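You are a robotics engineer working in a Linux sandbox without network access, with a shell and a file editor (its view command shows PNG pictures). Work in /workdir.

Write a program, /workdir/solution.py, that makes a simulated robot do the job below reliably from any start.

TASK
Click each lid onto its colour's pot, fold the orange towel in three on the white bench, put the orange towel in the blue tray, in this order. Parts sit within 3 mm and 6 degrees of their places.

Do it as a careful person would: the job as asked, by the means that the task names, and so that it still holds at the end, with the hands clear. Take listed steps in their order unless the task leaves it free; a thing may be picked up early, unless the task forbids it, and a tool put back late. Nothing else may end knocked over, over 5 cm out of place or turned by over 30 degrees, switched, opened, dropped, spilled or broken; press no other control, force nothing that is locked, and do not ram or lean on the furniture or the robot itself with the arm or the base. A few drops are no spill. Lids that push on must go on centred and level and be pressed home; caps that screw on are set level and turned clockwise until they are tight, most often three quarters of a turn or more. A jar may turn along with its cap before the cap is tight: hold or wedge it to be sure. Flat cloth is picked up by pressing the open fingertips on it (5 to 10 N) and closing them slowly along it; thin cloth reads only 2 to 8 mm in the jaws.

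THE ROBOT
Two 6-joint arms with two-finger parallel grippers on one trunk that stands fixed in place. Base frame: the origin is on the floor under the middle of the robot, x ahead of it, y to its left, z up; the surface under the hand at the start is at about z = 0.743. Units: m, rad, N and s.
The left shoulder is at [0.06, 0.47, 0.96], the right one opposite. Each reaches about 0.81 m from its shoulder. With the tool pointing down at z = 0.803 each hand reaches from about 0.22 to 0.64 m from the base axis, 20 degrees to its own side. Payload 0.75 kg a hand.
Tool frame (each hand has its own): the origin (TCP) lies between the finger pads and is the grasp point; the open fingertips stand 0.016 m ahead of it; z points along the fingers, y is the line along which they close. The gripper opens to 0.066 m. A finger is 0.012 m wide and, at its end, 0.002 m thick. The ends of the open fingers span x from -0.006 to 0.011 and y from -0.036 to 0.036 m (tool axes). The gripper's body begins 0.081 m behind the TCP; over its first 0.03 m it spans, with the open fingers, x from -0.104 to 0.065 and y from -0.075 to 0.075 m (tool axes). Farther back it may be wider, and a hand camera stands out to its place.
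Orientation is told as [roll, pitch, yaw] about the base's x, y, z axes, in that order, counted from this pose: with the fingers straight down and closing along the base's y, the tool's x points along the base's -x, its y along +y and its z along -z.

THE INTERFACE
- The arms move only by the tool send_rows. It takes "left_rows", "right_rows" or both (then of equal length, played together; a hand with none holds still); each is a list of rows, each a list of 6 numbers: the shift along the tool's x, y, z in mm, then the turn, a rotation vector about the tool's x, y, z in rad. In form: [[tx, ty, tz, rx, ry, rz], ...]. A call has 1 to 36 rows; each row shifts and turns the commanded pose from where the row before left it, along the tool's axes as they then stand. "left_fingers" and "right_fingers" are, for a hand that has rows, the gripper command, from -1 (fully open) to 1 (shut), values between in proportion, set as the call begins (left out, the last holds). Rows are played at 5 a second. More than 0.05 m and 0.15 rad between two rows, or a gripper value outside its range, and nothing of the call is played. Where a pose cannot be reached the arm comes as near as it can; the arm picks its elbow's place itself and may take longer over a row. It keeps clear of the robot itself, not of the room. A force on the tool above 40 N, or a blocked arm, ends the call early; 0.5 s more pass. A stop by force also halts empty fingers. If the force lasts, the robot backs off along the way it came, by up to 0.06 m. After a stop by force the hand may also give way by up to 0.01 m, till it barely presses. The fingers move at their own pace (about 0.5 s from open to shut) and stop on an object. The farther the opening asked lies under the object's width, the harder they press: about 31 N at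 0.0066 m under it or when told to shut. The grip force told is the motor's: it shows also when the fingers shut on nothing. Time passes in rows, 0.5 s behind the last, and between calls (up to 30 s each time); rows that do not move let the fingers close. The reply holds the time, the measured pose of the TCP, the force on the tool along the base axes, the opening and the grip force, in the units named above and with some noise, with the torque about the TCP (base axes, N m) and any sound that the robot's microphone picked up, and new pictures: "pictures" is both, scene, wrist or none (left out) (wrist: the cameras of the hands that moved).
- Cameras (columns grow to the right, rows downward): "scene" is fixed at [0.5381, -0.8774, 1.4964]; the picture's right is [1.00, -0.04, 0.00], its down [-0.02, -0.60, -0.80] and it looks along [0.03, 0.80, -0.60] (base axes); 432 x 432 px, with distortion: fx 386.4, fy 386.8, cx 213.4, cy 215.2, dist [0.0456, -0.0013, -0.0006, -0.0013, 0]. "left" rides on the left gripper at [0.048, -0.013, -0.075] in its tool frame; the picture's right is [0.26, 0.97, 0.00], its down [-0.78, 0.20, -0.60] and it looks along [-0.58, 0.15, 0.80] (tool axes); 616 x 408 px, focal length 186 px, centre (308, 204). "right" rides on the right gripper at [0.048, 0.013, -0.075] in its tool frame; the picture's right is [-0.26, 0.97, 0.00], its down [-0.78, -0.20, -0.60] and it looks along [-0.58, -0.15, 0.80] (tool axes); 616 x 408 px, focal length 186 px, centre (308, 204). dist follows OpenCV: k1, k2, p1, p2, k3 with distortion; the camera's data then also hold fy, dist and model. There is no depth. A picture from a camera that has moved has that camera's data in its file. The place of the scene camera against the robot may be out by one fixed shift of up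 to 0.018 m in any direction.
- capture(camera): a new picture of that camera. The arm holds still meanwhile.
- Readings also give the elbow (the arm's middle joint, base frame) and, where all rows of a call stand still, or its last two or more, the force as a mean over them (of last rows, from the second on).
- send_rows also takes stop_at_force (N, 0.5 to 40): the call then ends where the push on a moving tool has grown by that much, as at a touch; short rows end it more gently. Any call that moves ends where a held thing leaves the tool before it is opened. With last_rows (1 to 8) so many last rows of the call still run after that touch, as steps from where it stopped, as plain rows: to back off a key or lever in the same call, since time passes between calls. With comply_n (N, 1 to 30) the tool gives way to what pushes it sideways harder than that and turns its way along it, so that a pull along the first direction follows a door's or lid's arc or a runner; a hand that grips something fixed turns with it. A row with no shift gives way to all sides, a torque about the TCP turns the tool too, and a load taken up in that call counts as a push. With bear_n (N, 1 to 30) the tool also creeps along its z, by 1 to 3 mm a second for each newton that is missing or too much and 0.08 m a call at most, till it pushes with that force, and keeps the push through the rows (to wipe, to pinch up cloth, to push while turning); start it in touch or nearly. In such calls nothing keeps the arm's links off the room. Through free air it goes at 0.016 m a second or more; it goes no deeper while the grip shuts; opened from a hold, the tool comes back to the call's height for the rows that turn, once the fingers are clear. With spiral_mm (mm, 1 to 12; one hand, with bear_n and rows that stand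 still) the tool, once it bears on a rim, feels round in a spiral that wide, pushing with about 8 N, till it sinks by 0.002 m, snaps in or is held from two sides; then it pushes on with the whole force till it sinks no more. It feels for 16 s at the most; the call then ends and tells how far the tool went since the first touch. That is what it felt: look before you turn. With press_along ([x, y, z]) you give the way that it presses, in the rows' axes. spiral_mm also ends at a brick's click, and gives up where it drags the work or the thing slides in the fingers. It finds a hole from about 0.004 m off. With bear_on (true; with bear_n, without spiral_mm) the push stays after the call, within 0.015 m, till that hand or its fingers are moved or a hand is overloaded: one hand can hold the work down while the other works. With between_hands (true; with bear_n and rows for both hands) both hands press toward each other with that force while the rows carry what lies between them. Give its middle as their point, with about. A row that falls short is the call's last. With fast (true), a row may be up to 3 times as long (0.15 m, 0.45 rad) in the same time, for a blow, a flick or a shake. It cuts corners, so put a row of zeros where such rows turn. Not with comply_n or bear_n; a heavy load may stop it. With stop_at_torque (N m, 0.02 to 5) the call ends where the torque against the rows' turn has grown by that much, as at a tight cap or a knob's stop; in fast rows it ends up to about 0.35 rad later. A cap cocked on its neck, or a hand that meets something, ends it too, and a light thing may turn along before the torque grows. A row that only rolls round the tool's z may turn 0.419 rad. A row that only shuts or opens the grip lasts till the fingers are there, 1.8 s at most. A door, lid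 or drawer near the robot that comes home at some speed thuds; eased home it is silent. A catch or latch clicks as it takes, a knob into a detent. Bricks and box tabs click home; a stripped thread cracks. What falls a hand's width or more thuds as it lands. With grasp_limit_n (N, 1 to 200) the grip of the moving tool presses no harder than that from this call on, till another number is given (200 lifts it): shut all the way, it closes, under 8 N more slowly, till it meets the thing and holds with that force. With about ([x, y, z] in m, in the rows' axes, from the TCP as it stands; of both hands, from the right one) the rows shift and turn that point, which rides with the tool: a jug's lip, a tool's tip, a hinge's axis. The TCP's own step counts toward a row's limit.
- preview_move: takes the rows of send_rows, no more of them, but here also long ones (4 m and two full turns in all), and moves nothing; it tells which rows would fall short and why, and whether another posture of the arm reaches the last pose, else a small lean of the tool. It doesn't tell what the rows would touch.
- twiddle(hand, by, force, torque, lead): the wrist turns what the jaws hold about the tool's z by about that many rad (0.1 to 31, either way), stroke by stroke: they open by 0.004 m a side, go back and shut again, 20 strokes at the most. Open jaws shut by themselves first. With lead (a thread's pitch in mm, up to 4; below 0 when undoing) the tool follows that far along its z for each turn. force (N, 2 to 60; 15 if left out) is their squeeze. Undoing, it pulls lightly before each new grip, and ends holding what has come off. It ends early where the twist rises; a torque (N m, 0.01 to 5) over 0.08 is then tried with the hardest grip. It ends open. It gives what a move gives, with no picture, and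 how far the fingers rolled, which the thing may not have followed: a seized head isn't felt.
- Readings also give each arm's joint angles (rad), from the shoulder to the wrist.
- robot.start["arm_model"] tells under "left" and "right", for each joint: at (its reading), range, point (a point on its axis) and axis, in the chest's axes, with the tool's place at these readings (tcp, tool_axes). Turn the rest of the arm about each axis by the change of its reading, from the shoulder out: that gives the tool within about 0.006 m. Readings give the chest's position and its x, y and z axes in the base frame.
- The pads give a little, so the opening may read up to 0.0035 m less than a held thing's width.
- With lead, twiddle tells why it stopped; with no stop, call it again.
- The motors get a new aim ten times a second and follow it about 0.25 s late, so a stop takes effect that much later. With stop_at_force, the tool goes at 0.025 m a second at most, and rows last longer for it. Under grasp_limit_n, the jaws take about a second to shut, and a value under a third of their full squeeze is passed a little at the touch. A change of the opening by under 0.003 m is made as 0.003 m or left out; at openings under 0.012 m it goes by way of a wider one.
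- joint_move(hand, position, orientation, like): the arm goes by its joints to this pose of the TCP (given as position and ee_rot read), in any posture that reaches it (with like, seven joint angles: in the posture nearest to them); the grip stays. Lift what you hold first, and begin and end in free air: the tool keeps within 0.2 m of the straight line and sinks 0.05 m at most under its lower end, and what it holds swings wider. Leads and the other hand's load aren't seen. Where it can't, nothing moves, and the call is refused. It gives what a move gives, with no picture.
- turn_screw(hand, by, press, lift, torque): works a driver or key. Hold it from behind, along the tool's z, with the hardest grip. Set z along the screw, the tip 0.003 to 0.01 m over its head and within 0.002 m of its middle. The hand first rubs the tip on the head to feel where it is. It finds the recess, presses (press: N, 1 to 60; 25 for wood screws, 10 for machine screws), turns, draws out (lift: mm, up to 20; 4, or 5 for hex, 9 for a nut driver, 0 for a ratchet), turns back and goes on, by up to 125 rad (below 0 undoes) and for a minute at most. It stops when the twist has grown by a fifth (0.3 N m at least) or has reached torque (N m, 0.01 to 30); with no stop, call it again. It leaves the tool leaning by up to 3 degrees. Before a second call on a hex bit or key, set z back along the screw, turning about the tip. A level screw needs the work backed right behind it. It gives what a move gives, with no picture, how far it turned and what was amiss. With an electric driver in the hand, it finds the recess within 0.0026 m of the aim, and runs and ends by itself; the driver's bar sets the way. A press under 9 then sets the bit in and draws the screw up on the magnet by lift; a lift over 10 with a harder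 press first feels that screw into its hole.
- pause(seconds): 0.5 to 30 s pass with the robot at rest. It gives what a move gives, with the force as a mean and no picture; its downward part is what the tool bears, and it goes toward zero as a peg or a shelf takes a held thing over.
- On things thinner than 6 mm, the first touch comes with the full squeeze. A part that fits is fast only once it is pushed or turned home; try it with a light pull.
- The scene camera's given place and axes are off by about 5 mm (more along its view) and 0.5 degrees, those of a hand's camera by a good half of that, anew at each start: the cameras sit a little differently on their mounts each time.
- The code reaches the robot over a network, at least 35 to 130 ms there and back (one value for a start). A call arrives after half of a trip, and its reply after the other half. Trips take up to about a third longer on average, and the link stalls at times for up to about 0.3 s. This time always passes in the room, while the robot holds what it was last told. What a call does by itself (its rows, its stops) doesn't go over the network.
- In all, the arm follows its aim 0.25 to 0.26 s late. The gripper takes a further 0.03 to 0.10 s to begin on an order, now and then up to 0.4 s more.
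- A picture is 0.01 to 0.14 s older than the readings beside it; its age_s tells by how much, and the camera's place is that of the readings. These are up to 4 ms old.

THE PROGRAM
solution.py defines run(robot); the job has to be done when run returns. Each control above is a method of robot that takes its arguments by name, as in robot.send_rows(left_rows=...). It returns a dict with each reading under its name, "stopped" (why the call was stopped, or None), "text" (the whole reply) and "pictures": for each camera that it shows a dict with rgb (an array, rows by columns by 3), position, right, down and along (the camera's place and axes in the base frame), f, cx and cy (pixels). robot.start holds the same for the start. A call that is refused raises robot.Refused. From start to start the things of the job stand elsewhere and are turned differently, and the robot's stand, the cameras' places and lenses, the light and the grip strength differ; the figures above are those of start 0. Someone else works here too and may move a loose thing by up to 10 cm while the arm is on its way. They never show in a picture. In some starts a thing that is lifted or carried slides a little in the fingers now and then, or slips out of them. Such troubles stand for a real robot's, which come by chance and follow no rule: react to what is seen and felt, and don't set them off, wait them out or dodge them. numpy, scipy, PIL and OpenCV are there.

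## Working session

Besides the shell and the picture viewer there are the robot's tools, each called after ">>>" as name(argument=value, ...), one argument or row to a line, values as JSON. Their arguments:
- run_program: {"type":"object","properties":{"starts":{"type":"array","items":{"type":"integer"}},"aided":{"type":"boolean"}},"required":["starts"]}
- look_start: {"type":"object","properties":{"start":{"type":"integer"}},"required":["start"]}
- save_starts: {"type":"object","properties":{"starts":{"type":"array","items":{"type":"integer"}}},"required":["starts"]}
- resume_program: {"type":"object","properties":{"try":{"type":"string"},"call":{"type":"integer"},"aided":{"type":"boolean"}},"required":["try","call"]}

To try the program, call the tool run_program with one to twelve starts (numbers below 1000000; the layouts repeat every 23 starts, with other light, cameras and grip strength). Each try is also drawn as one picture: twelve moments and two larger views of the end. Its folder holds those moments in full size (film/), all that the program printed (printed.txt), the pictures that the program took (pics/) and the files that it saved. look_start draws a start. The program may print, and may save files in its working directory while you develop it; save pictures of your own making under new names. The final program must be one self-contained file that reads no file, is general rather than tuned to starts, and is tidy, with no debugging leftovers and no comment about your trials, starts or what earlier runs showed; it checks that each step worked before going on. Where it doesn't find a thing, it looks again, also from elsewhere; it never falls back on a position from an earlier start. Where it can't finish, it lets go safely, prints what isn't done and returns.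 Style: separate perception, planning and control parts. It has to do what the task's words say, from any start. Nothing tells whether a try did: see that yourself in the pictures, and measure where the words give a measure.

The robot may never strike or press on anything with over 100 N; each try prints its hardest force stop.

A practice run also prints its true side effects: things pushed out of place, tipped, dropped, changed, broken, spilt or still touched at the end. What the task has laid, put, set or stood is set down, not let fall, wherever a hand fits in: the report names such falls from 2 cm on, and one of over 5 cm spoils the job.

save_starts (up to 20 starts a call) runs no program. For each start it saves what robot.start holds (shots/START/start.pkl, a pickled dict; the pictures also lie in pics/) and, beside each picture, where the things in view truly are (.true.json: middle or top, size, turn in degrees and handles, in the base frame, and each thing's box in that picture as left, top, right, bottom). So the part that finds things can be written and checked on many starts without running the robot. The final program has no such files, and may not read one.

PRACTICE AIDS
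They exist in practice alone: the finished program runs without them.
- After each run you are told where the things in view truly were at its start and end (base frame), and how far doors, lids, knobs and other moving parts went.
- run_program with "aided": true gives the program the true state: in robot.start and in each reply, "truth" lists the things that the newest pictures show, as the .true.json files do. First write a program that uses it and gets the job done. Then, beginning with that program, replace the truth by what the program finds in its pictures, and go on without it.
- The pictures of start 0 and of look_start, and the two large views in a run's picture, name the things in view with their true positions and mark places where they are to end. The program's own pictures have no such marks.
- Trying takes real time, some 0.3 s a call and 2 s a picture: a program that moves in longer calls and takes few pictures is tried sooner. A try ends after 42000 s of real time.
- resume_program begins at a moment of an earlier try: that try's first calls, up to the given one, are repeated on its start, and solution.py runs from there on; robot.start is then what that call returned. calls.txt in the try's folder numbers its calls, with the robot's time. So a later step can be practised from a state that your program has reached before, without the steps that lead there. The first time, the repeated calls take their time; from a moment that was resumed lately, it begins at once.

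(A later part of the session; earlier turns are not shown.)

```bash
cd /workdir; cat src/43_towel.py src/45_survey.py src/55_planning.py
```

```text
# ======================================================================================
# Perception: the towel
# ======================================================================================

@dataclass
class Hold:
    """One point or two by which to lift the towel, and the way into the cloth at each.

    `span` is the length of cloth between them and `drop` how far it will hang down. A hold is `clean` if it
    takes the two corners of a hem that lies out straight and whole.
    """
    points: np.ndarray
    inward: np.ndarray
    span: float
    drop: float
    clean: bool = False


@dataclass
class Sheet:
    """A rectangle of cloth; `along` is the way from one striped end toward the other."""
    centre: np.ndarray
    along: np.ndarray
    length: float
    width: float

    def point(self, ahead, aside):
        return self.centre + np.multiply.outer(ahead, self.along) + np.multiply.outer(aside, across(self.along))

    def turned(self, quarters):
        """The same rectangle with `along` turned by so many right angles."""
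        sides = (self.width, self.length) if quarters % 2 else (self.length, self.width)
        return Sheet(self.centre, direction(heading(self.along) + quarters * np.pi / 2), *sides)

    def corners(self, end):
        return self.point(end * self.length / 2, np.array([-0.5, 0.5]) * self.width)


class Towel:
    """The towel as one picture shows it: its outline, counter-clockwise, and its white stripes."""

    STEP, HEADINGS = 0.004, 12

    def __init__(self, view, mask):
        self.view, self.mask = view, mask
        self.area = mask.sum() * view.cell ** 2
        self.centre = view.grid[mask].mean(0)
        self.whole = bool(view.seen[morph(mask, cv2.MORPH_DILATE, 2)].all())
        self.depth = ndimage.distance_transform_edt(mask) * view.cell
        self.outline = self.trace()
        self.inward, self.bend, self.corners = self.find_corners()
        self.stripes = self.find_stripes()

    def trace(self):
        cells = max(cv2.findContours(self.mask.astype(np.uint8), cv2.RETR_EXTERNAL, cv2.CHAIN_APPROX_NONE)[0], key=len)
        points = self.view.place(cells[::int(np.sign(cv2.contourArea(cells, True))), 0])
        points = ndimage.gaussian_filter1d(points, 1.2, axis=0, mode="wrap")
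        marks = np.cumsum(np.linalg.norm(points - np.roll(points, 1, 0), axis=1))
        wanted = np.linspace(0, marks[-1], round(marks[-1] / self.STEP), endpoint=False)
        return np.column_stack([np.interp(wanted, marks, values, period=marks[-1]) for values in points.T])

    def find_corners(self):
        """Along the outline, the way into the cloth and how sharply it bends; and where it bends most."""
        points = self.outline
        before, after = unit(points - np.roll(points, 6, 0)), unit(np.roll(points, -6, 0) - points)
        bend = np.arctan2(np.sum(across(before) * after, 1), np.sum(before * after, 1))
        peaks = np.flatnonzero(bend == ndimage.maximum_filter1d(bend, 9, mode="wrap"))
        return across(unit(before + after)), bend, peaks[bend[peaks] >= min(0.45, np.median(bend[peaks]))]

    def find_stripes(self):
        """For each heading, a map of how clearly a pale band runs that way."""
        saturation = hsv(self.view.colour)[1]
        pale = np.clip(0.92 - saturation / np.median(saturation[self.mask]), 0, 0.4) / 0.4
        pale = (pale * morph(self.mask, cv2.MORPH_ERODE, 0.004 / self.view.cell)).astype(np.float32)
        x, y = np.meshgrid(*[np.arange(-16, 17) * self.view.cell] * 2)
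        maps = []
        for c, s in map(direction, np.arange(self.HEADINGS) * np.pi / self.HEADINGS):
            window, aside = np.exp(-0.5 * ((c * x + s * y) / 0.009) ** 2), c * y - s * x
            bands = [window * (np.abs(aside - middle) < half) for middle, half in ((0, 0.007), (0.014, 0.004), (-0.014, 0.004))]
            band, *flanks = [cv2.filter2D(pale, -1, kernel / kernel.sum()) for kernel in bands]
            maps.append(band - np.maximum(*flanks))
        maps = np.array(maps)
        return np.clip((maps - np.maximum(np.roll(maps, self.HEADINGS // 2, 0), 0) - 0.04) / 0.12, 0, 1)

    def striped(self, places, ways):
        """How clearly stripes run the given ways at the given places."""
        index = np.round(np.arctan2(ways[..., 1], ways[..., 0]) / np.pi * self.HEADINGS).astype(int) % self.HEADINGS
        cells = np.clip(np.round(self.view.cells(places)).astype(int), 0, np.array(self.mask.shape[::-1]) - 1)
        return self.stripes[index, cells[..., 1], cells[..., 0]]

    def hems(self, least_trust):
        """Holds on the stretches of the outline that run from corner to corner beside a stripe, the best first."""
        points, count = self.outline, len(self.outline)
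        beside = np.max([self.striped(points + depth * self.inward, across(self.inward) + slant * self.inward)
                         for depth in np.arange(0.008, 0.05, 0.003) for slant in (-0.2, 0.2)], 0)
        options = []
        for ends in map(list, itertools.permutations(self.corners, 2)):
            stretch = (ends[0] + np.arange((ends[1] - ends[0]) % count + 1)) % count
            length, chord = len(stretch) * self.STEP / TOWEL_WIDTH, distance(*points[ends]) / TOWEL_WIDTH
            trust = beside[stretch].mean()
            merit = length * (trust - 0.5) + 0.5 * chord - 4 * max(length - 1.04, 0) + 0.15 * np.minimum(self.bend[ends], 1.5).sum()
            if chord > 0.55 and length < 1.2 and trust > least_trust:
                options.append((-merit, stretch, trust))
        holds, used = [], np.zeros(count, bool)
        for _, stretch, trust in sorted(options, key=lambda option: option[0]):
            if not used[stretch[1:-1]].any():
                used[stretch] = True
                holds.append(self.hem_hold(stretch, trust))
        return holds

    def hem_hold(self, stretch, trust):
        ends, inset = stretch[[0, -1]], round(CORNER_INSET / self.STEP)
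        chord = self.outline[ends[1]] - self.outline[ends[0]]
        span, drop = min(len(stretch) * self.STEP, TOWEL_WIDTH) - 2 * CORNER_INSET, TOWEL_LENGTH - PINCH_INSET - PINCH_WIDTH / 2
        inward = across(unit([chord, chord]))
        points = self.outline[stretch[[inset, -1 - inset]]] + PINCH_INSET * inward
        on_cloth = self.view.at(self.depth, points + PINCH_WIDTH / 2 * inward).min() > 0.006
        if abs(np.linalg.norm(chord) - TOWEL_WIDTH) < 0.025 and trust > 0.8 and on_cloth:
            return Hold(points, inward, span, drop, True)
        return self.corner_hold(ends, span, drop)

    def corner_hold(self, corners, span, drop):
        return Hold(self.outline[corners] + TIP_INSET * self.inward[corners], self.inward[corners], span, drop)

    def diagonals(self):
        """A hold on two corners that lie so far apart that they must be opposite ones, if there are such."""
        ends = max(map(list, itertools.combinations(self.corners, 2)), key=lambda pair: distance(*self.outline[pair]))
        span = min(distance(*self.outline[ends]), TOWEL_DIAGONAL) - 2 * CORNER_INSET
        return [self.corner_hold(ends, span, TOWEL_DIAGONAL / 2)] if span > TOWEL_LENGTH else []

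    def tips(self, origin):
        """Holds on single corners of the outline, the farthest from a place first."""
        order = np.argsort(-np.linalg.norm(self.outline[self.corners] - origin, axis=1))
        return [self.corner_hold([corner], 0.0, TOWEL_DIAGONAL - 2 * CORNER_INSET) for corner in self.corners[order[:3]]]

    def sheet(self, about_along):
        """The rectangle that the outline's straight parts follow, with `along` nearest to the given way."""
        points = self.outline
        tangent = unit(np.roll(points, -8, 0) - np.roll(points, 8, 0))
        angles = np.arctan2(tangent[:, 1], tangent[:, 0])
        angle = np.angle(np.exp(4j * angles).sum()) / 4
        angle += np.median(wrap(angles - angle, np.pi / 2))
        along = direction(heading(about_along) + wrap(angle - heading(about_along), np.pi / 2))
        normals = np.array([along, across(along), -along, -across(along)])
        sides = [np.median((points @ normal)[np.argsort(across(tangent) @ normal)[:len(points) // 9]]) for normal in normals]
        return Sheet(sides @ normals / 2, along, sides[0] + sides[2], sides[1] + sides[3])

    def nearest(self, places):
        """For each place, the nearest point of the outline."""
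        return self.outline[np.linalg.norm(self.outline - places[:, None], axis=-1).argmin(1)]

    def crossings(self, sheet, aside):
        """Where a line along the rectangle, this far from its middle, enters the cloth and leaves it."""
        line = sheet.point(np.arange(-0.25, 0.25, 0.001), aside)
        return line[np.flatnonzero(self.view.at(self.mask, line) > 0.5)[[0, -1]]]

    def inmost(self, place):
        """The point nearest to a place that has room for both fingers on the cloth."""
        points = self.view.grid[self.depth >= min(0.04, self.depth.max())]
        return points[np.linalg.norm(points - place, axis=1).argmin()]

    def surround(self, margin):
        points = self.outline[::5] + margin * unit(self.outline[::5] - self.centre)
        return np.c_[points, np.full(len(points), self.view.z)]

    def lies_in(self, tray):
        return bool(outside(tray, TRAY_HALF, self.surround(0)).max() < 0)

    def touches(self, tray):
        return bool(outside(tray, TRAY_HALF, self.surround(0)).min() < 0)

    def folded_sheet(self, folds, about_along, slack):
        """The towel's rectangle if it looks as it should with one fold or with two; else None.

        Its size and outline must be right within `slack`, and the top flap must show its double stripe, which a
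        curled or tucked hem does not.
        """
        sheet = self.sheet(about_along)
        if folds == 2 and sheet.length > sheet.width:
            sheet = sheet.turned(1)
        misses = [sheet.length - TOWEL_LENGTH * (3 - folds) / 3, sheet.width - TOWEL_WIDTH, self.raggedness(sheet)]
        flap = sheet.length if folds == 2 else TOWEL_LENGTH - CREASE - sheet.length
        stripe = sheet.length / 2 - flap + STRIPE_INSET
        white = max(self.white_across(sheet, side * stripe) for side in (1, -1)[:folds])
        return sheet if np.abs(misses).max() < slack and white > STRIPE_WHITE / 2 else None

    def raggedness(self, sheet):
        """How far the outline strays from a rectangle at most, or falls short of one of its corners."""
        local = np.abs((self.outline - sheet.centre) @ np.column_stack([sheet.along, across(sheet.along)]))
        corners = np.concatenate([sheet.corners(-1), sheet.corners(1)])
        return float(max(np.abs(np.max(local - [sheet.length / 2, sheet.width / 2], 1)).max(),
                         np.linalg.norm(self.nearest(corners) - corners, axis=1).max()))

    def white_across(self, sheet, ahead):
        """How wide a band of white runs across most of a rectangle at about the given place."""
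        step = 0.001
        places = sheet.point(ahead + np.arange(-0.028, 0.028, step)[:, None], np.linspace(-0.45, 0.45, 45) * sheet.width)
        saturation = hsv(self.view.at(self.view.colour, places))[1]
        pale = np.maximum(1 - saturation / (np.percentile(saturation, 60, axis=0) + 1e-6), 0)
        return step * np.percentile(np.sum(pale * (self.view.at(self.depth, places) > 0.004), 0), 30)


def outside(box, half, points):
    """How far points lie outside a level rectangle, seen from above; below zero inside it."""
    return np.max(np.abs(box.local(points)[..., :2]) - half, axis=-1)


def towel_mask(view, bench):
    """The largest orange patch on the bench, with its stripes and stains; None if there is none."""
    on_bench = np.all(np.abs((view.grid - bench.position[:2]) @ bench.axes[:2, :2]) < BENCH_HALF + 0.003, -1)
    orange = is_orange(view) & view.seen & on_bench
    orange = morph(morph(orange, cv2.MORPH_OPEN, 0.002 / view.cell), cv2.MORPH_CLOSE, 0.012 / view.cell)
    patches = [patch for patch in regions(orange, 0.005 / view.cell ** 2) if np.median(view.colour[patch].max(-1)) > 0.5]
    return ndimage.binary_fill_holes(patches[0]) if patches else None


def see_towel(picture, bench, height):
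    z = bench.position[2] + height
    view = TopView(picture, z, cell=0.004)
    mask = towel_mask(view, bench)
    if mask is not None:
        view = TopView(picture, z, view.grid[mask].min(0) - 0.04, view.grid[mask].max(0) + 0.04, 0.0015)
        mask = towel_mask(view, bench)
    return None if mask is None else Towel(view, mask)


def hem_offset(picture, point, inward):
    """How far beyond a point, along `inward`, a close picture shows the cloth to begin; zero if it doesn't show."""
    view = TopView(picture, point[2], point[:2] - 0.04, point[:2] + 0.04, 0.0005)
    steps = np.arange(-0.02, 0.02, view.cell)
    lines = Sheet(point[:2], inward, 0, 0).point(steps, np.linspace(-0.014, 0.014, 15)[:, None])
    cloth, seen = view.at(morph(is_orange(view), cv2.MORPH_OPEN, 2) & view.seen, lines) > 0.5, view.at(view.seen, lines) > 0.99
    firsts = [first for first, clear in zip(cloth.argmax(1), seen) if first >= 6 and clear[first - 6:first].all()]
    return float(np.median(steps[firsts])) if len(firsts) >= 4 else 0.0


# ======================================================================================
# Perception: what all sightings say together
# ======================================================================================

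class Survey:
    """One Kalman filter over the bench's height, the places of the rigid things and the cameras' errors."""

    ARM_ERROR = [0.025, 0.008, 0.008, 0.07, 0.05, 0.06, 0.012, 0.007, 0.006]

    def __init__(self):
        self.slots, self.mean, self.covariance = {}, np.zeros(0), np.zeros((0, 0))
        self.assume("height", [NOMINAL_BENCH_Z], [0.01])
        self.assume("scene", np.zeros(6), [0.012] * 3 + [0.008] * 3)

    def __contains__(self, name):
        return name in self.slots

    def __getitem__(self, name):
        return self.mean[self.slots[name]]

    @property
    def bench_z(self):
        return float(self["height"][0])

    def pose(self, name):
        return Pose(at_height(self[name], self.bench_z), turn_z(self[name][2]))

    def assume(self, name, mean, spread):
        """Begins an entry afresh."""
        if name not in self:
            self.slots[name] = len(self.mean) + np.arange(len(mean))
            self.mean, self.covariance = np.r_[self.mean, mean], block_diag(self.covariance, np.eye(len(mean)))
        slots = self.slots[name]
        self.mean[slots] = mean
        self.covariance[slots] = self.covariance[:, slots] = 0
        self.covariance[slots, slots] = np.square(spread)

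    def update(self, names, misfit, noise, limit=np.inf):
        """Draws the named entries toward a misfit of zero; False if the misfit is too large to be true."""
        slots = np.concatenate([self.slots[name] for name in names])
        miss = misfit(self.mean[slots])
        slope = np.zeros((len(miss), len(self.mean)))
        slope[:, slots] = derivative(misfit, self.mean[slots])
        weight = np.linalg.inv(slope @ self.covariance @ slope.T + noise)
        surprise = np.sqrt(miss @ weight @ miss)
        if surprise > limit:
            return False
        gain = self.covariance @ slope.T @ weight / max(1.0, surprise / 3) ** 2
        self.mean = self.mean - gain @ miss
        self.covariance = self.covariance - gain @ slope @ self.covariance
        return True

    def add_arm(self, name, kinematics):
        """An arm's joints are off by degrees, but such that its fingertips are off by millimetres only."""
        self.assume(name, np.zeros(9), self.ARM_ERROR)
        place = at_height(kinematics.shoulder + [0.45, 0, 0], NOMINAL_BENCH_Z + 0.05)
        slope = kinematics.jacobian(kinematics.inverse(place, FINGERS_DOWN))[:3]
        self.update([name], lambda errors: slope @ errors[:6] + errors[6:], np.eye(3) * 0.005 ** 2)

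    def aim(self, picture):
        picture.position, picture.axes = picture.mounting(self[picture.camera])

    def sight(self, name, picture, fit, loose=True):
        """Takes in a thing's fitted pose. A loose thing may have been nudged, or moved right away."""
        seen = Pose(picture.position, picture.axes).relative(fit)

        def misfit(values):
            pose = picture.mounting(values[4:]).carry(seen)
            return np.r_[pose.position - at_height(values, values[3]), turn_vector(pose.axes @ turn_z(-values[2]))]

        place = np.r_[fit.position[:2], heading(fit.axes[:, 0])]
        noise = 4 * fit.covariance + np.diag(np.square([0.0012] * 3 + [0.005] * 3))
        names = [name, "height", picture.camera]
        if name in self and loose:
            self.covariance[self.slots[name], self.slots[name]] += np.square([0.003, 0.003, 0.015])
        if name not in self or not self.update(names, misfit, noise, 6.0) and loose:
            self.assume(name, place, [0.1, 0.1, 0.5])
            self.update(names, misfit, noise, 6.0)
        self.aim(picture)
        fit.position, fit.axes = Pose(picture.position, picture.axes).carry(seen)


def derivative(function, values, step=1e-5):
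    here = function(values)
    return np.column_stack([(function(values + step * e) - here) / step for e in np.eye(len(values))])


# ======================================================================================
# Planning: where a hand can go
# ======================================================================================

FINGERTIP = np.array([0.004, 0.0, 0.016])
HAND_OUTLINE = np.array([(x, side * y, z) for side in (1, -1) for x, y, z in (
    (0.03, 0.075, -0.07), (-0.03, 0.075, -0.07), (0.03, 0.075, -0.111), (-0.03, 0.075, -0.111),
    (-0.104, 0.025, -0.1), (-0.11, 0.025, -0.13), (0.065, 0.025, -0.072), (0.04, 0.045, -0.22), (-0.04, 0.045, -0.22))])
FINGER_OUTLINE = np.array([(0.003 + x * (0.004 + 0.28 * back), y * (0.002 + 0.33 * back), 0.016 - back)
                           for back in np.linspace(0, 0.07, 8) for x in (-1, 1) for y in (-1, 1)])
HAND_BALLS = np.array([(0, 0, -0.02, 0.04), (0, 0.045, -0.085, 0.038), (0, -0.045, -0.085, 0.038), (0, 0, -0.14, 0.042),
                       (-0.078, 0, -0.11, 0.036), (0.045, 0, -0.08, 0.026)])
OBSTACLES = (("tray", TRAY_HALF, TRAY_HEIGHT), ("block", BLOCK_HALF, SEATED_LID_TOP))
STAND_FRONT, STAND_TOP = 0.18, 0.835


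def cheapest(options):
    """Of pairs of cost and choice, the one that costs least."""
    return min(options, key=lambda option: option[0], default=(np.inf, None))


def fingertips_at(tip, axes):
    return Pose(np.asarray(tip, float) - axes @ FINGERTIP, axes)


def tool_pose(tip, yaw, tilt, spin=0.0):
    """The fingertips at a point and pointing forward along a heading by `tilt`; `spin` turns the jaws."""
    return fingertips_at(tip, turn_z(yaw) @ turn_y(-tilt) @ turn_z(spin) @ FINGERS_DOWN)


def level_axes(tool):
    """Level axes that head the way the tool does."""
    return turn_z(heading(np.cross(tool.axes[:, 1], UP)))


def parking_pose(survey, kinematics):
    return tool_pose(at_height(kinematics.shoulder + [0.28, 0, 0], survey.bench_z + 0.22), 0.0, 0.0)


def clearance(survey, points):
    """How far points stay from the bench, from what may stand beyond its far edges, from the robot's own stand,
    and from tray and block."""
    on_bench = survey.pose("bench").local(points)
    gaps = [BENCH_HALF[0] - on_bench[:, 0], BENCH_HALF[1] - on_bench[:, 1], on_bench[:, 2],
            np.maximum(points[:, 0] - STAND_FRONT, points[:, 2] - STAND_TOP)]
    for name, half, height in OBSTACLES:
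        if name in survey:
            gaps.append(np.maximum(outside(survey.pose(name), half, points), on_bench[:, 2] - height))
    return float(np.min(gaps))


def finger_clearance(survey, tool, opening):
    """How far the fingers stay from the block and from the tray's wall, on whichever side of it they are."""
    points = tool.place(FINGER_OUTLINE + np.sign(FINGER_OUTLINE) * [0, opening / 2, 0])
    gaps = [np.inf]
    for name, half, height in OBSTACLES:
        if name in survey:
            beside = outside(survey.pose(name), half, points)
            beside = -beside - 2 * TRAY_FOOT_INSET if name == "tray" and beside[0] < 0 else beside
            gaps.append(np.maximum(beside, points[:, 2] - survey.bench_z - height).min())
    return float(min(gaps))


def strain(survey, kinematics, tool, lift=0.0):
    """Zero where the hand fits and the arm reaches, also when raised by `lift`; more the worse it is."""
    effort = max(kinematics.effort(tool.raised(height)) for height in {0.0, lift})
    return effort + 200 * max(0.008 - clearance(survey, tool.place(HAND_OUTLINE)), 0)


def easiest_yaw(survey, kinematics, tip, tilt, tipped=0.0, hindrance=lambda tool: 0.0):
    """The cost and the pose of the best heading for a tilt at a point, where the hand may tip farther."""
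    def cost(off):
        tools = [tool_pose(tip, outward + off, tilt + more) for more in sorted({0.0, tipped})]
        return max(strain(survey, kinematics, tool, 0.03) for tool in tools) + 0.3 * abs(off) + hindrance(tools[0]), tools[0]
    outward = heading(tip - kinematics.shoulder)
    return cheapest(map(cost, np.radians(np.arange(-90, 91, 15))))


def plan_tilt(survey, kinematics, tips, tipped=0.0):
    """The one tilt that suits the arm best at all the points; at the last the hand may tip farther."""
    def cost(tilt):
        return abs(tilt - 0.07) + sum(easiest_yaw(survey, kinematics, tip, tilt, tipped * (tip is tips[-1]))[0]
                                      for tip in tips)
    return min(np.radians(np.arange(0, 53, 4)), key=cost)


def plan_push(survey, kinematics, tips):
    """Poses that take the fingertips, pointing forward, from one place to another."""
    options = [[tool_pose(tip, heading(tips[1] - tips[0]), tilt) for tip in tips] for tilt in np.radians(np.arange(20, 41, 4))]
    return min(options, key=lambda tools: sum(strain(survey, kinematics, tool) for tool in tools))


def plan_view(survey, kinematics, lens, points):
    """A near and steep pose that has all the points in sight; `lens` is the hand's picture in the tool frame."""
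    target = points.mean(0)
    outward = heading(target - kinematics.shoulder)
    options = []
    for tilt, off in itertools.product(np.radians(np.arange(0, 57, 4)), np.radians(np.arange(-60, 61, 15))):
        axes = tool_pose(target, outward + off, tilt).axes
        reach, ahead = (grid.ravel() for grid in np.meshgrid(np.arange(0.24, 0.65, 0.04), np.arange(0, 0.45, 0.07)))
        sights = unit(np.column_stack([-ahead, 0 * ahead, 1 + 0 * ahead]))
        eyes = target - reach[:, None] * sights @ axes.T
        places = eyes - axes @ lens.position
        coarseness = np.sum((points - eyes[:, None]) ** 2, -1).max(1) / (eyes - target)[:, 2]
        costs = 20 * np.mean(~lens.sees((points - places[:, None]) @ axes), 1) + 3 * coarseness + 0.1 * abs(off)
        options += [(cost, Pose(place, axes)) for cost, place in zip(costs, places)]
    best = (np.inf, None)
    for cost, tool in sorted(options, key=lambda option: option[0]):
        if cost < best[0]:
            best = cheapest([best, (cost + strain(survey, kinematics, tool), tool)])
    return best[1]


def swing(kinematics, start, goal, floor):
    """Poses that lead from one to another by even turns of the joints, with the fingertips above a floor."""
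    def aloft(pose):
        ahead, _, height = pose.place(FINGERTIP)
        return pose.raised(max(floor - height, STAND_TOP + 0.06 - 4 * max(ahead - STAND_FRONT - 0.05, 0) - height, 0))
    ends = [kinematics.within_reach(kinematics.inverse(*aloft(pose))) for pose in (start, goal)]
    return [aloft(Pose(*kinematics.forward(q))) for q in np.linspace(*ends, 7)] + [goal]
```

```bash
cd /workdir; ls -la src src_v1; wc -c src/*
```

```text
src:
total 136
drwxr-xr-x  2 agent agent  4096 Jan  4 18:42 .
drwxr-xr-x 12 agent agent  4096 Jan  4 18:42 ..
-rw-r--r--  1 agent agent  1156 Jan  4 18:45 00_head.py
-rw-r--r--  1 agent agent  5966 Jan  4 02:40 10_kinematics.py
-rw-r--r--  1 agent agent  6792 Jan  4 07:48 20_camera.py
-rw-r--r--  1 agent agent  7890 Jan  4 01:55 30_fitting.py
-rw-r--r--  1 agent agent 12137 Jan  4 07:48 40_things.py
-rw-r--r--  1 agent agent 13225 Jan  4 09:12 43_towel.py
-rw-r--r--  1 agent agent  4078 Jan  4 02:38 45_survey.py
-rw-r--r--  1 agent agent  6479 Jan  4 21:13 55_planning.py
-rw-r--r--  1 agent agent 12232 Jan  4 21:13 57_cloth_planning.py
-rw-r--r--  1 agent agent 10601 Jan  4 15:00 60_control.py
-rw-r--r--  1 agent agent  4080 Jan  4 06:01 65_lookout.py
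-rw-r--r--  1 agent agent 12573 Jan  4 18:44 70_lids.py
-rw-r--r--  1 agent agent 11640 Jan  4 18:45 75_hands.py
-rw-r--r--  1 agent agent   668 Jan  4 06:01 90_run.py

src_v1:
total 136
drwxr-xr-x  2 agent agent  4096 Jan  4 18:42 .
drwxr-xr-x 12 agent agent  4096 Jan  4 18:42 ..
-rw-r--r--  1 agent agent  1156 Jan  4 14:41 00_head.py
-rw-r--r--  1 agent agent  5966 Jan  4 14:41 10_kinematics.py
-rw-r--r--  1 agent agent  6792 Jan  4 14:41 20_camera.py
-rw-r--r--  1 agent agent  7890 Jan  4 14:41 30_fitting.py
-rw-r--r--  1 agent agent 12137 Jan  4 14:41 40_things.py
-rw-r--r--  1 agent agent 13225 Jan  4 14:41 43_towel.py
-rw-r--r--  1 agent agent  4078 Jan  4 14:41 45_survey.py
-rw-r--r--  1 agent agent  6435 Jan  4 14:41 55_planning.py
-rw-r--r--  1 agent agent 11628 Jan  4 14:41 57_cloth_planning.py
-rw-r--r--  1 agent agent 10594 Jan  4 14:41 60_control.py
-rw-r--r--  1 agent agent  4080 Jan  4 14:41 65_lookout.py
-rw-r--r--  1 agent agent 12511 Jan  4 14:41 70_lids.py
-rw-r--r--  1 agent agent 11671 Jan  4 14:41 75_hands.py
-rw-r--r--  1 agent agent   668 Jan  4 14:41 90_run.py
  1156 src/00_head.py
  5966 src/10_kinematics.py
  6792 src/20_camera.py
  7890 src/30_fitting.py
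 12137 src/40_things.py
 13225 src/43_towel.py
  4078 src/45_survey.py
  6479 src/55_planning.py
 12232 src/57_cloth_planning.py
 10601 src/60_control.py
  4080 src/65_lookout.py
 12573 src/70_lids.py
 11640 src/75_hands.py
   668 src/90_run.py
109517 total
```

```bash
cd /workdir; cat src/57_cloth_planning.py src/60_control.py src/65_lookout.py
```

```text
# ======================================================================================
# Planning: moves with pinched cloth
# ======================================================================================

RELEASE_HEIGHT, SWEEP, OVERHANG = 0.013, 0.07, 0.035
STOW_INSET, STOW_WIDTH, STOW_SWEEP, STOPS_TO_TRAY = 0.02, 0.06, 0.025, 5
SAGS = ((0.1, 0.043), (0.16, 0.088), (0.22, 0.148), (0.3, 0.22))


@dataclass
class Pull:
    """One hand's part in a move: where it pinches, along which heading its jaws close, and where it goes.

    Each row of `way` holds x, y, the height above the bench and how far the hand has turned. The jaws open
    for the last two rows, which stroke the pinched edge out flat and take the hand away. For a pinch at a
    straight edge, `inset` tells how far inside that edge the point is meant to lie. A `neat` pull tries
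    not to twist the pinched crease; to reach farther, the hand may tip about that crease by up to `pitch`.
    """
    point: np.ndarray
    line: float
    way: list
    width: float
    neat: bool = True
    inset: float = None
    pitch: float = 0.0


@dataclass
class ClothMove:
    """For each hand that takes part, its pull and its poses from the pinch on."""
    pulls: dict
    paths: dict

    @property
    def width(self):
        return max(pull.width for pull in self.pulls.values())

    def following(self, before, after):
        """The same move toward a thing that has gone from one pose to another."""
        return ClothMove(self.pulls, {arm: [after.carry(before.relative(pose)) for pose in poses]
                                      for arm, poses in self.paths.items()})


def stop(place, height, turned=0.0):
    return [*place, height, turned]


def release_way(place, height, sweep, turned=0.0):
    return [stop(place, height, turned), stop(place + sweep, height, turned), stop(place + sweep, height + 0.08, turned)]


def least_leaning(survey, kinematics, poses, opening):
    """Of poses that lean more and more, the first without strain, else the least strained; with its strain."""
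    options = []
    for tool in poses:
        options.append((strain(survey, kinematics, tool) + 200 * max(0.004 - finger_clearance(survey, tool, opening), 0), tool))
        if options[-1][0] == 0:
            break
    return cheapest(options)


def pinch_options(survey, kinematics, pull):
    """The best poses for a pinch: for each, its cost, its heading and the tilts allowed from there on."""
    start, pinches = at_height(pull.point, survey.bench_z), []
    for yaw, least_tilt in itertools.product(pull.line + np.radians(np.arange(0, 360, 15)), (0, 12, 24)):
        tilts = np.radians(np.arange(least_tilt, 81, 6))
        cost, tool = least_leaning(survey, kinematics, (tool_pose(start, yaw, tilt) for tilt in tilts[tilts < 0.75]), pull.width)
        tips = tool.place(FINGERTIP + np.outer([-0.5, 0.5], [0, pull.width, 0]))
        cost += 200 * max(outside(survey.pose("bench"), BENCH_HALF, tips).max() + 0.002, 0)
        cost += (3.0 if pull.neat else 0.6) * wrap(yaw - pull.line - np.pi / 2, np.pi) ** 2 + 0.6 * (1 + tool.axes[2, 2])
        pinches.append((cost + 0.05 * abs(wrap(yaw - heading(start - kinematics.shoulder))), yaw, tilts, tool))
    return sorted(pinches, key=lambda pinch: pinch[0])[:20]


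def pull_options(survey, kinematics, pull):
    """The ways in which one arm can make a pull: for each, its cost, its poses and the room that it takes."""
    options = []
    for cost, yaw, tilts, tool in pinch_options(survey, kinematics, pull):
        poses, worst, lean = [tool], 0.0, np.arccos(min(-tool.axes[2, 2], 1))
        for x, y, height, turned in pull.way:
            tip = np.array([x, y, survey.bench_z + height])
            outward = heading(tip - kinematics.shoulder)
            crease, axes = at_height(across(direction(pull.line + turned)), 0), tool_pose(tip, yaw + turned, lean).axes
            untwisted = (fingertips_at(tip, turn(-pitch * crease) @ axes)
                         for pitch in np.arange(0, pull.pitch + 0.01, 0.1) if pull.neat)
            tools = (tool_pose(tip, outward, tilt, yaw + turned - outward) for tilt in tilts)
            burden, tool = least_leaning(survey, kinematics, itertools.chain(untwisted, tools), FULL_OPENING)
            unwinds = np.abs(kinematics.inverse(*tool) - kinematics.inverse(*poses[-1])).max() > np.pi
            worst = max(worst, 0.5 * burden + 20 * unwinds)
            poses.append(tool)
        twist = np.mean([abs(pose.axes[2] @ poses[0].axes.T @ turn_z(yaw)[:, 0]) for pose in poses[-7:-2]])
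        cost += 2.5 * max(twist - 0.12, 0) * pull.neat
        passed = [a.toward(b, share) for a, b in zip(poses, poses[1:]) for share in (0, 0.33, 0.67)]
        options.append((cost + worst, poses, np.array([arm_balls(kinematics, pose) for pose in passed])))
    return options


def arm_balls(kinematics, tool):
    """Balls that fill the forearm and the hand: for each, its centre and its radius."""
    elbow, wrist = kinematics.frames(kinematics.inverse(*tool))[1][2:4]
    return np.r_[np.c_[np.linspace(elbow, wrist, 8), np.full(8, 0.04)], np.c_[tool.place(HAND_BALLS[:, :3]), HAND_BALLS[:, 3]]]


def crowding(one, other):
    """Zero where the balls of two arms keep clear of each other all along their paths; more the nearer they come."""
    one, other = one[:, :, None], other[:, None]
    return 100 * max(0.02 - np.min(np.linalg.norm((one - other)[..., :3], axis=-1) - (one + other)[..., 3]), 0)


def plan_pulls(survey, pulls):
    """The cost and the move for one arm's pull, or for the pulls that both make together."""
    plans = []
    for options in itertools.product(*[pull_options(survey, arm.kinematics, pull) for arm, pull in pulls.items()]):
        costs, paths, balls = zip(*options)
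        move = ClothMove(pulls, dict(zip(pulls, paths)))
        plans.append((sum(costs) + (crowding(*balls) if len(balls) == 2 else 0), move))
    return cheapest(plans)


def room(survey, places):
    """How far places on the bench are from its edges, and how far from tray and block."""
    points = np.insert(places, 2, survey.bench_z, axis=-1)
    gaps = [outside(survey.pose(name), half, points) for name, half, _ in OBSTACLES if name in survey]
    return -outside(survey.pose("bench"), BENCH_HALF, points), np.min(gaps, axis=0)


def plan_site(survey, shoulders, length, width):
    """A rectangle on the bench for the towel: back from the edge, clear of tray and block, near both shoulders."""
    bench = survey.pose("bench")
    edge = rectangle(np.array([length / 2 + 0.02, width / 2]), 10, 0)[0]
    options = []
    for margin, aside in itertools.product(np.arange(0.05, 0.11, 0.01), np.arange(-0.4, 0.4, 0.005)):
        site = Sheet(bench.place([margin + length / 2 - BENCH_HALF[0], aside, 0])[:2], bench.axes[:2, 0], length, width)
        gap = room(survey, site.point(*edge.T[:2]))[1].min()
        reaches = [np.linalg.norm(site.corners(1) - shoulder, axis=1).min() for shoulder in shoulders]
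        cost = sum(max(reach - 0.5, 0) ** 2 + 6 * max(reach - 0.7, 0) for reach in reaches) + 1.5 * abs(margin - 0.07)
        options.append((cost + 0.3 * max(0.08 - gap, 0) + 2 * max(0.055 - gap, 0) + 30 * max(0.02 - gap, 0), site))
    return cheapest(options)[1]


def plan_tray_shift(survey, shoulders):
    """How far the tray has to go sideways, within the bench, for the right arm to reach the site beside it."""
    site = plan_site(survey, shoulders, TOWEL_LENGTH * 2 / 3, TOWEL_WIDTH)
    if distance(site.corners(1)[0], shoulders[0]) < 0.68:
        return 0.0
    walls = survey.pose("bench").local(survey.pose("tray").place(rectangle(TRAY_HALF, 2, 0)[0]))
    free = BENCH_HALF[1] + walls[:, 1].min() - 0.005
    return -free if free > 0.04 else 0.0


def plan_shift(survey, shoulders, towel, points):
    """How far to slide the towel so that it lies free, with two of its points within easy reach, one of each arm."""
    shifts = np.stack(np.meshgrid(*[np.arange(-0.6, 0.6, 0.01)] * 2), -1).reshape(-1, 1, 2)
    cost = np.min([np.sum(np.maximum(np.linalg.norm(points[::sense] + shifts - shoulders, axis=-1) - 0.57, 0) ** 2, 1)
                   for sense in (1, -1)], axis=0)
    for places, wanted in ((points, 0.06), (towel.centre, 0.13)):
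        cost += 2 * np.maximum(wanted - np.min(room(survey, places + shifts), axis=(0, 2)), 0)
    return shifts[np.argmin(cost + 0.02 * np.linalg.norm(shifts[:, 0], axis=1)), 0]


def laying_pulls(hold, site, run_up, sense, sag, fold):
    """Lifts the towel till it hangs and draws it onto the site; with `fold`, the last third is then laid back.

    The run-up begins beyond the bench's edge, which wipes the trailing hem out flat. `sense` tells which of the
    hold's points goes to the site's right. `sag` is the height at which the hands stop drawing, with the length of
    cloth that the curve down from there takes up.
    """
    points, lines = hold.points[::sense], hold.inward[::sense]
    facing = across(points[1] - points[0]) if len(points) == 2 else lines[0]
    turned, farthest = wrap(heading(-site.along) - heading(facing)), hold.drop - sag[1]
    profile = [(-run_up, min(hold.drop + 0.06, 0.48)), (-run_up, hold.drop - 0.015), (farthest, sag[0])]
    if fold:
        profile += [(site.length - 0.013, 0.1), (site.length - 0.06, 0.06)]
        end, height, sweep = TOWEL_LENGTH * 4 / 3 - hold.drop - 0.002, RELEASE_HEIGHT, -SWEEP
    else:
        end, height, sweep = farthest + 0.01, 0.2 * sag[0], 0.0
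    pulls = []
    for point, line, aside in zip(points, lines, np.array([-0.5, 0.5]) * hold.span):
        foot = site.point(-site.length / 2, aside)
        way = [stop(point, 0.09), stop((point + foot) / 2, 0.9 * hold.drop, turned / 2)]
        way += [stop(foot + ahead * site.along, up, turned) for ahead, up in profile]
        way += release_way(foot + end * site.along, height, sweep * site.along, turned)
        pulls.append(Pull(point, heading(line), way, PINCH_WIDTH, hold.clean, PINCH_INSET if hold.clean else None))
    return pulls


def folding_pulls(towel, sheet):
    """Carries the free hem over onto the first crease, in an arc low enough not to drag the rest along."""
    pulls = []
    for aside in np.array([-1, 1]) * (sheet.width / 2 - CORNER_INSET):
        hem, crease = towel.crossings(sheet, aside)
        point, end = hem + PINCH_INSET * sheet.along, crease - (PINCH_INSET + PINCH_WIDTH - 0.018) * sheet.along
        radius = distance(point, end) / 2
        way = [stop(point + share * (end - point), rise * radius) for share, rise in ((0.1, 0.45), (0.5, 0.88), (0.85, 0.55))]
        way += release_way(end, RELEASE_HEIGHT, SWEEP * sheet.along)
        pulls.append(Pull(point, heading(sheet.along), way, PINCH_WIDTH, inset=PINCH_INSET))
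    return pulls


def shifting_pull(point, end, height):
    """Takes a point of the cloth to another place at the given height, and the rest of it along."""
    forward = unit(end - point)
    way = [stop(point, height), stop(end - 0.5 * height * forward, height)] + release_way(end, 0.025, 0.0)
    return Pull(point, heading(forward), way, PINCH_WIDTH, neat=False)


def stowing_pull(sheet, end, tray):
    """Lifts the folded towel by one open end, turns it as it hangs and draws it into the tray.

    It comes in over the tray's far rim, which wipes the trailing end flat.
    """
    inward, forward = -end * across(sheet.along), -tray.axes[:2, 0]
    point, hanging = sheet.point(0, end * (sheet.width / 2 - STOW_INSET)), TOWEL_WIDTH - STOW_INSET - STOW_WIDTH / 2
    turned, aloft = wrap(heading(-forward) - heading(inward)), hanging + TRAY_HEIGHT + 0.03
    rim = tray.position[:2] - TRAY_HALF[0] * forward
    profile = [(-0.07, aloft), (-0.07, hanging + 0.015), (0.01, hanging), (0.12, 0.16), (0.24, 0.07)]
    way = [stop(point + ahead * inward, up) for ahead, up in ((0.02, 0.08), (0.05, 0.2), (0.02, aloft))]
    way += [stop((point + rim) / 2, aloft, turned / 2)] + [stop(rim + ahead * forward, up, turned) for ahead, up in profile]
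    way += release_way(rim + (hanging + 0.054) * forward, TRAY_FLOOR + RELEASE_HEIGHT + 0.002, STOW_SWEEP * forward, turned)
    return Pull(point, heading(inward), way, STOW_WIDTH, inset=STOW_INSET, pitch=1.3)


# ======================================================================================
# Control: the two soft arms
# ======================================================================================

LONGEST_ROW = 0.049


class Arm:
    """One arm: its readings, its last goal and command, and what has been learnt about its errors.

    The joints sag and stick, so a command has to lead the goal by an amount that depends on the posture and
    on the way each joint is turning. `errors` tell how the true pose differs from the read one.
    """

    SAG = np.array([0.0, 0.042, 0.028, 0.06, 0.06, 0.0])
    STICK = np.array([0.003, 0.0, 0.002, 0.002, 0.003, 0.002])
    STICK_UNDER_LOAD = np.array([0.0, 0.03, 0.027, 0.0, 0.0, 0.0])
    STIFFNESS = np.array([200.0, 265.0, 227.0, 25.0, 55.0, 25.0])

    def __init__(self, name, start):
        self.name = name
        self.kinematics = Kinematics(1 if name == "left" else -1, start["arm_model"][name], start["chest position"])
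        self.errors = np.zeros(9)
        self.sense = np.zeros(6)
        self.trim = np.zeros(6)
        self.push = np.zeros(3)
        self.asked, self.load = FULL_OPENING, None
        self.read(start)
        self.goal = self.pose
        self.command = Pose(*self.kinematics.forward(self.joints + 0.7 * self.lead(self.joints)))
        self.lens = mounted_picture(Picture(start["pictures"][name]), self.reading, self.opening)

    def read(self, reply):
        axes = Rotation.from_euler("xyz", reply[self.name + "_ee_rot"]).as_matrix() @ FINGERS_DOWN
        self.reading = Pose(np.array(reply[self.name + "_position"]), axes)
        self.wrist_flipped = reply[self.name + "_joint angles"][5] < 0
        self.force = np.array(reply.get(self.name + "_mean force", reply[self.name + "_force"]))
        self.opening = reply[self.name + "_opening"]

    @property
    def pose(self):
        """Where the tool truly is, as far as the calibration tells."""
        return self.kinematics.true_pose(self.reading, self.errors)

    @property
    def joints(self):
        return self.kinematics.inverse(*self.pose)

    @property
    def tip(self):
        return self.pose.place(FINGERTIP)

    @property
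    def holds_lid(self):
        return self.asked < 0.042 < self.opening < 0.056

    @property
    def holds_cloth(self):
        return self.asked < 0.0006 < self.opening < 0.02

    def recalibrate(self, errors):
        reading = self.kinematics.reading_at(self.kinematics.inverse(*self.goal), self.errors)
        self.goal, self.errors = self.kinematics.true_pose(reading, errors), errors

    def lead(self, joints):
        axes, points, tcp, tool = self.kinematics.frames(joints)
        lever = -np.cross(axes, points[3] + tool @ [0.02, 0, 0.07] - points)[:, 2]
        stick = self.sense * (self.STICK + self.STICK_UNDER_LOAD * np.abs(lever))
        press = np.cross(axes, tcp + tool @ FINGERTIP - points) @ self.push / self.STIFFNESS
        return stick - self.SAG * lever + press + self.trim

    def row_to(self, goal):
        """The row that takes the command on to where it holds the tool at the next goal."""
        joints = self.kinematics.inverse(*goal)
        self.sense = np.clip(self.sense + wrap(joints - self.kinematics.inverse(*self.goal)) / 0.0008, -1, 1)
        wanted = self.kinematics.reading_at(self.kinematics.within_reach(joints + self.lead(joints)), self.errors)
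        command = self.command.toward(wanted, min(1.0, LONGEST_ROW / span(self.command, wanted)))
        step = self.command.relative(command)
        self.goal, self.command = goal, command
        return [float(v) for v in np.r_[1000 * step.position, turn_vector(step.axes)]]

    def resync(self):
        """In free air, after the robot has shifted the command by itself: the command is what holds the arm here."""
        self.goal = self.pose
        self.command = self.kinematics.reading_at(self.joints + self.lead(self.joints), self.errors)

    def learn(self):
        """After a move through free air: a part of what each joint fell short is added to its lead."""
        short = wrap(self.kinematics.within_reach(self.kinematics.inverse(*self.goal)) - self.joints)
        if np.abs(short).max() > 0.04:
            self.resync()
        else:
            self.trim = np.clip(0.9 * self.trim + 0.45 * np.clip(short, -0.012, 0.012), -0.015, 0.015)
            self.sense = np.clip(self.sense + short * (self.STICK_UNDER_LOAD == 0) / 0.005, -1, 1)


class Rig:
    """Moves the arms along paths, works the fingers and takes calibrated pictures."""

    def __init__(self, robot):
        self.robot = robot
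        self.left, self.right = Arm("left", robot.start), Arm("right", robot.start)
        self.arms = (self.left, self.right)
        self.survey = Survey()
        for arm in self.arms:
            self.survey.add_arm(arm.name, arm.kinematics)
        self.scene_white, self.clicks, self.has_moved = None, 0, False

    def other(self, arm):
        return self.right if arm is self.left else self.left

    def nearer(self, place):
        return min(self.arms, key=lambda arm: distance(arm.kinematics.shoulder[:2], place[:2]))

    def move(self, paths, speed=0.19, opening=None, rest=0, free=True, **options):
        """Takes each arm through its poses, all in step and easing in and out. False if it was stopped."""
        goals = timed_goals({arm: [arm.goal] + list(poses) for arm, poses in paths.items()}, speed)
        if opening is not None:
            for arm in paths:
                options[arm.name + "_fingers"], arm.asked = 1 - 2 * opening / FULL_OPENING, opening
        count = len(next(iter(goals.values())))
        for first in range(0, count + rest, 36):
            steps = np.minimum(np.arange(first, min(first + 36, count + rest)), count - 1)
            rows = {arm.name + "_rows": [arm.row_to(poses[k]) for k in steps] for arm, poses in goals.items()}
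            reply = self.robot.send_rows(**rows, **options)
            self.clicks, self.has_moved = self.clicks + reply["text"].count("snap"), True
            for arm in self.arms:
                arm.read(reply)
            if reply["stopped"]:
                for arm in paths:
                    arm.goal, arm.command = arm.pose, arm.reading
                return False
            if "out of reach" in reply["text"]:
                for arm in paths:
                    arm.resync()
                return False
        if free:
            for arm in paths:
                arm.learn()
        return True

    def go(self, arm, *poses, **options):
        return self.move({arm: poses}, **options)

    def settle(self, arm, goal, tolerance=0.001):
        """Comes down on a pose in free air by ever shorter steps, till the hand is in line with it."""
        sideways = unit(np.cross(UP, goal.position - arm.kinematics.shoulder))
        for height in (0.014, 0.005, 0.002, 0.001, 0.0, 0.0):
            self.go(arm, goal.raised(height))
            if height < 0.003 and abs((arm.pose.position - goal.position) @ sideways) < tolerance:
                break

    def grip(self, arms, opening, rest=1, **options):
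        return self.move({arm: [arm.goal] for arm in arms}, opening=opening, rest=rest, free=False, **options)

    def travel(self, goals, height=0.1, **options):
        """Takes hands to their goals by way of a height above the bench that clears all that lies there."""
        floor = self.survey.bench_z + height
        for arm in goals:
            if arm.wrist_flipped:
                self.recover(arm)
        return self.move({arm: swing(arm.kinematics, arm.goal, goal, floor) for arm, goal in goals.items()}, **options)

    def park(self, *arms):
        poses = {arm: parking_pose(self.survey, arm.kinematics) for arm in arms}
        away = {arm: pose for arm, pose in poses.items() if span(arm.goal, pose) > 0.04}
        if away and not self.travel(away):
            for arm in away:
                self.recover(arm)

    def recover(self, arm):
        """Takes an arm that is stuck, or whose wrist has gone through its straight posture, to its parking place."""
        self.go(arm, arm.pose.raised(max(self.survey.bench_z + 0.18 - arm.tip[2], 0)))
        tool = parking_pose(self.survey, arm.kinematics)
        try:
            arm.read(self.robot.joint_move(
                hand=arm.name, position=tool.position.tolist(), like=np.insert(arm.kinematics.inverse(*tool), 2, 0).tolist(),
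                orientation=Rotation.from_matrix(tool.axes @ FINGERS_DOWN).as_euler("xyz").tolist()))
        except self.robot.Refused:
            return
        arm.resync()

    def scene_picture(self):
        picture = Picture(self.robot.capture(camera="scene")["pictures"]["scene"], self.scene_white)
        self.scene_white = picture.white if self.scene_white is None else self.scene_white
        told = Pose(picture.position, picture.axes)
        picture.camera = "scene"
        picture.mounting = lambda error: Pose(told.position + error[:3], turn(error[3:]) @ told.axes)
        self.survey.aim(picture)
        return picture

    def hand_picture(self, arm):
        picture = Picture(self.robot.capture(camera=arm.name)["pictures"][arm.name], arm.lens.white)
        picture.camera, reading = arm.name, arm.reading
        picture.mounting = lambda errors: arm.kinematics.true_pose(reading, errors).carry(arm.lens)
        self.survey.aim(picture)
        return picture.hiding(finger_mask(picture, arm.pose, arm.opening))

    def sight(self, name, picture, fit):
        """Hands a fit to the survey, and what it teaches about the joints to the arms."""
        if fit:
            self.survey.sight(name, picture, fit, loose=name != "bench")
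            for arm in self.arms:
                arm.recalibrate(self.survey[arm.name])
        return fit


def timed_goals(paths, speed):
    """Samples paths with equally many poses at five goals a second, with a gentle start and end."""
    lengths = np.max([[span(a, b) for a, b in zip(poses, poses[1:])] for poses in paths.values()], axis=0)
    marks = np.r_[0, np.cumsum(lengths)]
    for count in itertools.count(1):
        k = np.arange(count)
        steps = np.minimum(np.minimum(0.015 * (k + 1), 0.003 * 2.6 ** np.minimum(k[::-1], 9)), speed / 5)
        if steps.sum() >= marks[-1]:
            break
    where = np.interp(np.cumsum(steps) / steps.sum() * marks[-1], marks, np.arange(len(marks)))
    legs = np.minimum(where.astype(int), len(lengths) - 1)
    return {arm: [poses[k].toward(poses[k + 1], w - k) for k, w in zip(legs, where)] for arm, poses in paths.items()}


# ======================================================================================
# Control: looking about
# ======================================================================================

class Unfinished(Exception):
    """A step of the job can't be done."""


class Lookout:
    """Takes the cameras to where they are needed and keeps the survey up to date."""

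    def __init__(self, rig):
        self.rig, self.survey = rig, rig.survey

    def begin(self):
        """Finds the bench and the tray, and by their edges the errors of all three cameras."""
        self.look(doubt=0.05)
        if "bench" in self.survey and abs(self.survey["bench"][2]) > 0.5:
            raise Unfinished("the bench stands too much askew for both arms to work on it")
        self.rig.park(*self.rig.arms)
        for arm in self.rig.arms:
            self.look(arm, doubt=0.07)
        if "bench" not in self.survey:
            raise Unfinished("the white bench was not found")
        self.find_tray()

    def look(self, arm=None, doubt=0.025):
        picture = self.rig.hand_picture(arm) if arm else self.rig.scene_picture()
        if arm and arm.holds_lid:
            picture = picture.hiding(lid_mask(picture, arm.pose.carry(arm.load), 0.004))
        guess = self.survey.pose("bench") if "bench" in self.survey else spot_bench(picture)
        self.rig.sight("bench", picture, guess and fit_bench(picture, guess, doubt))
        return picture

    def look_at(self, arm, points):
        """Takes a hand to where its camera sees all the points, and looks."""
        self.rig.park(self.rig.other(arm))
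        lens = arm.lens.hiding(lid_mask(arm.lens, arm.load, 0.004)) if arm.holds_lid else arm.lens
        self.rig.travel({arm: plan_view(self.survey, arm.kinematics, lens, points)},
                        opening=None if arm.holds_lid else FULL_OPENING)
        return self.look(arm)

    def look_around(self, arm, place, radius):
        return self.look_at(arm, at_height(place, self.survey.bench_z) + circle(radius, 24)[0])

    def pictures(self, arm):
        """Pictures for a search: from the cameras where they are, then from elsewhere with one hand."""
        for camera in (arm, None, self.rig.other(arm)):
            yield self.look(camera)
        for ahead, aside in ((0.3, -0.3), (0.33, 0.05), (0.6, 0.0), (0.58, -0.3), (0.4, 0.25)):
            yield self.look_around(arm, arm.kinematics.shoulder + [ahead, aside * arm.kinematics.side, 0], 0.15)
        yield self.look()

    def find_tray(self):
        for picture in self.pictures(self.rig.right):
            if self.sight_tray(picture) and self.sight_tray(self.look_into_tray()):
                return
        raise Unfinished("the blue tray was not found")

    def check_tray(self):
        """The tray's pose by a fresh look from near by."""
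        if not self.sight_tray(self.look_into_tray()):
            self.find_tray()
        return self.survey.pose("tray")

    def look_into_tray(self):
        return self.look_at(self.rig.right, self.survey.pose("tray").place(rectangle(TRAY_HALF + 0.02, 6, 0)[0]))

    def sight_tray(self, picture):
        guess = spot_tray(picture, self.survey.bench_z)
        return self.rig.sight("tray", picture, guess and fit_tray(picture, guess, 0.03))

    def find_towel(self, height):
        """The whole towel, seen from near by; its edges lie at about this height."""
        self.rig.park(*self.rig.arms)
        overview = self.look()
        self.sight_tray(overview)
        for picture in itertools.chain([overview], *map(self.pictures, self.rig.arms)):
            towel = see_towel(picture, self.survey.pose("bench"), height)
            for margin in (0.03, 0.05, 0.08):
                if towel and not (towel.whole and margin > 0.03):
                    picture = self.look_at(self.rig.nearer(towel.centre), towel.surround(margin))
                    towel = see_towel(picture, self.survey.pose("bench"), height)
            if towel:
                return towel
        raise Unfinished("the orange towel was not found")
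```

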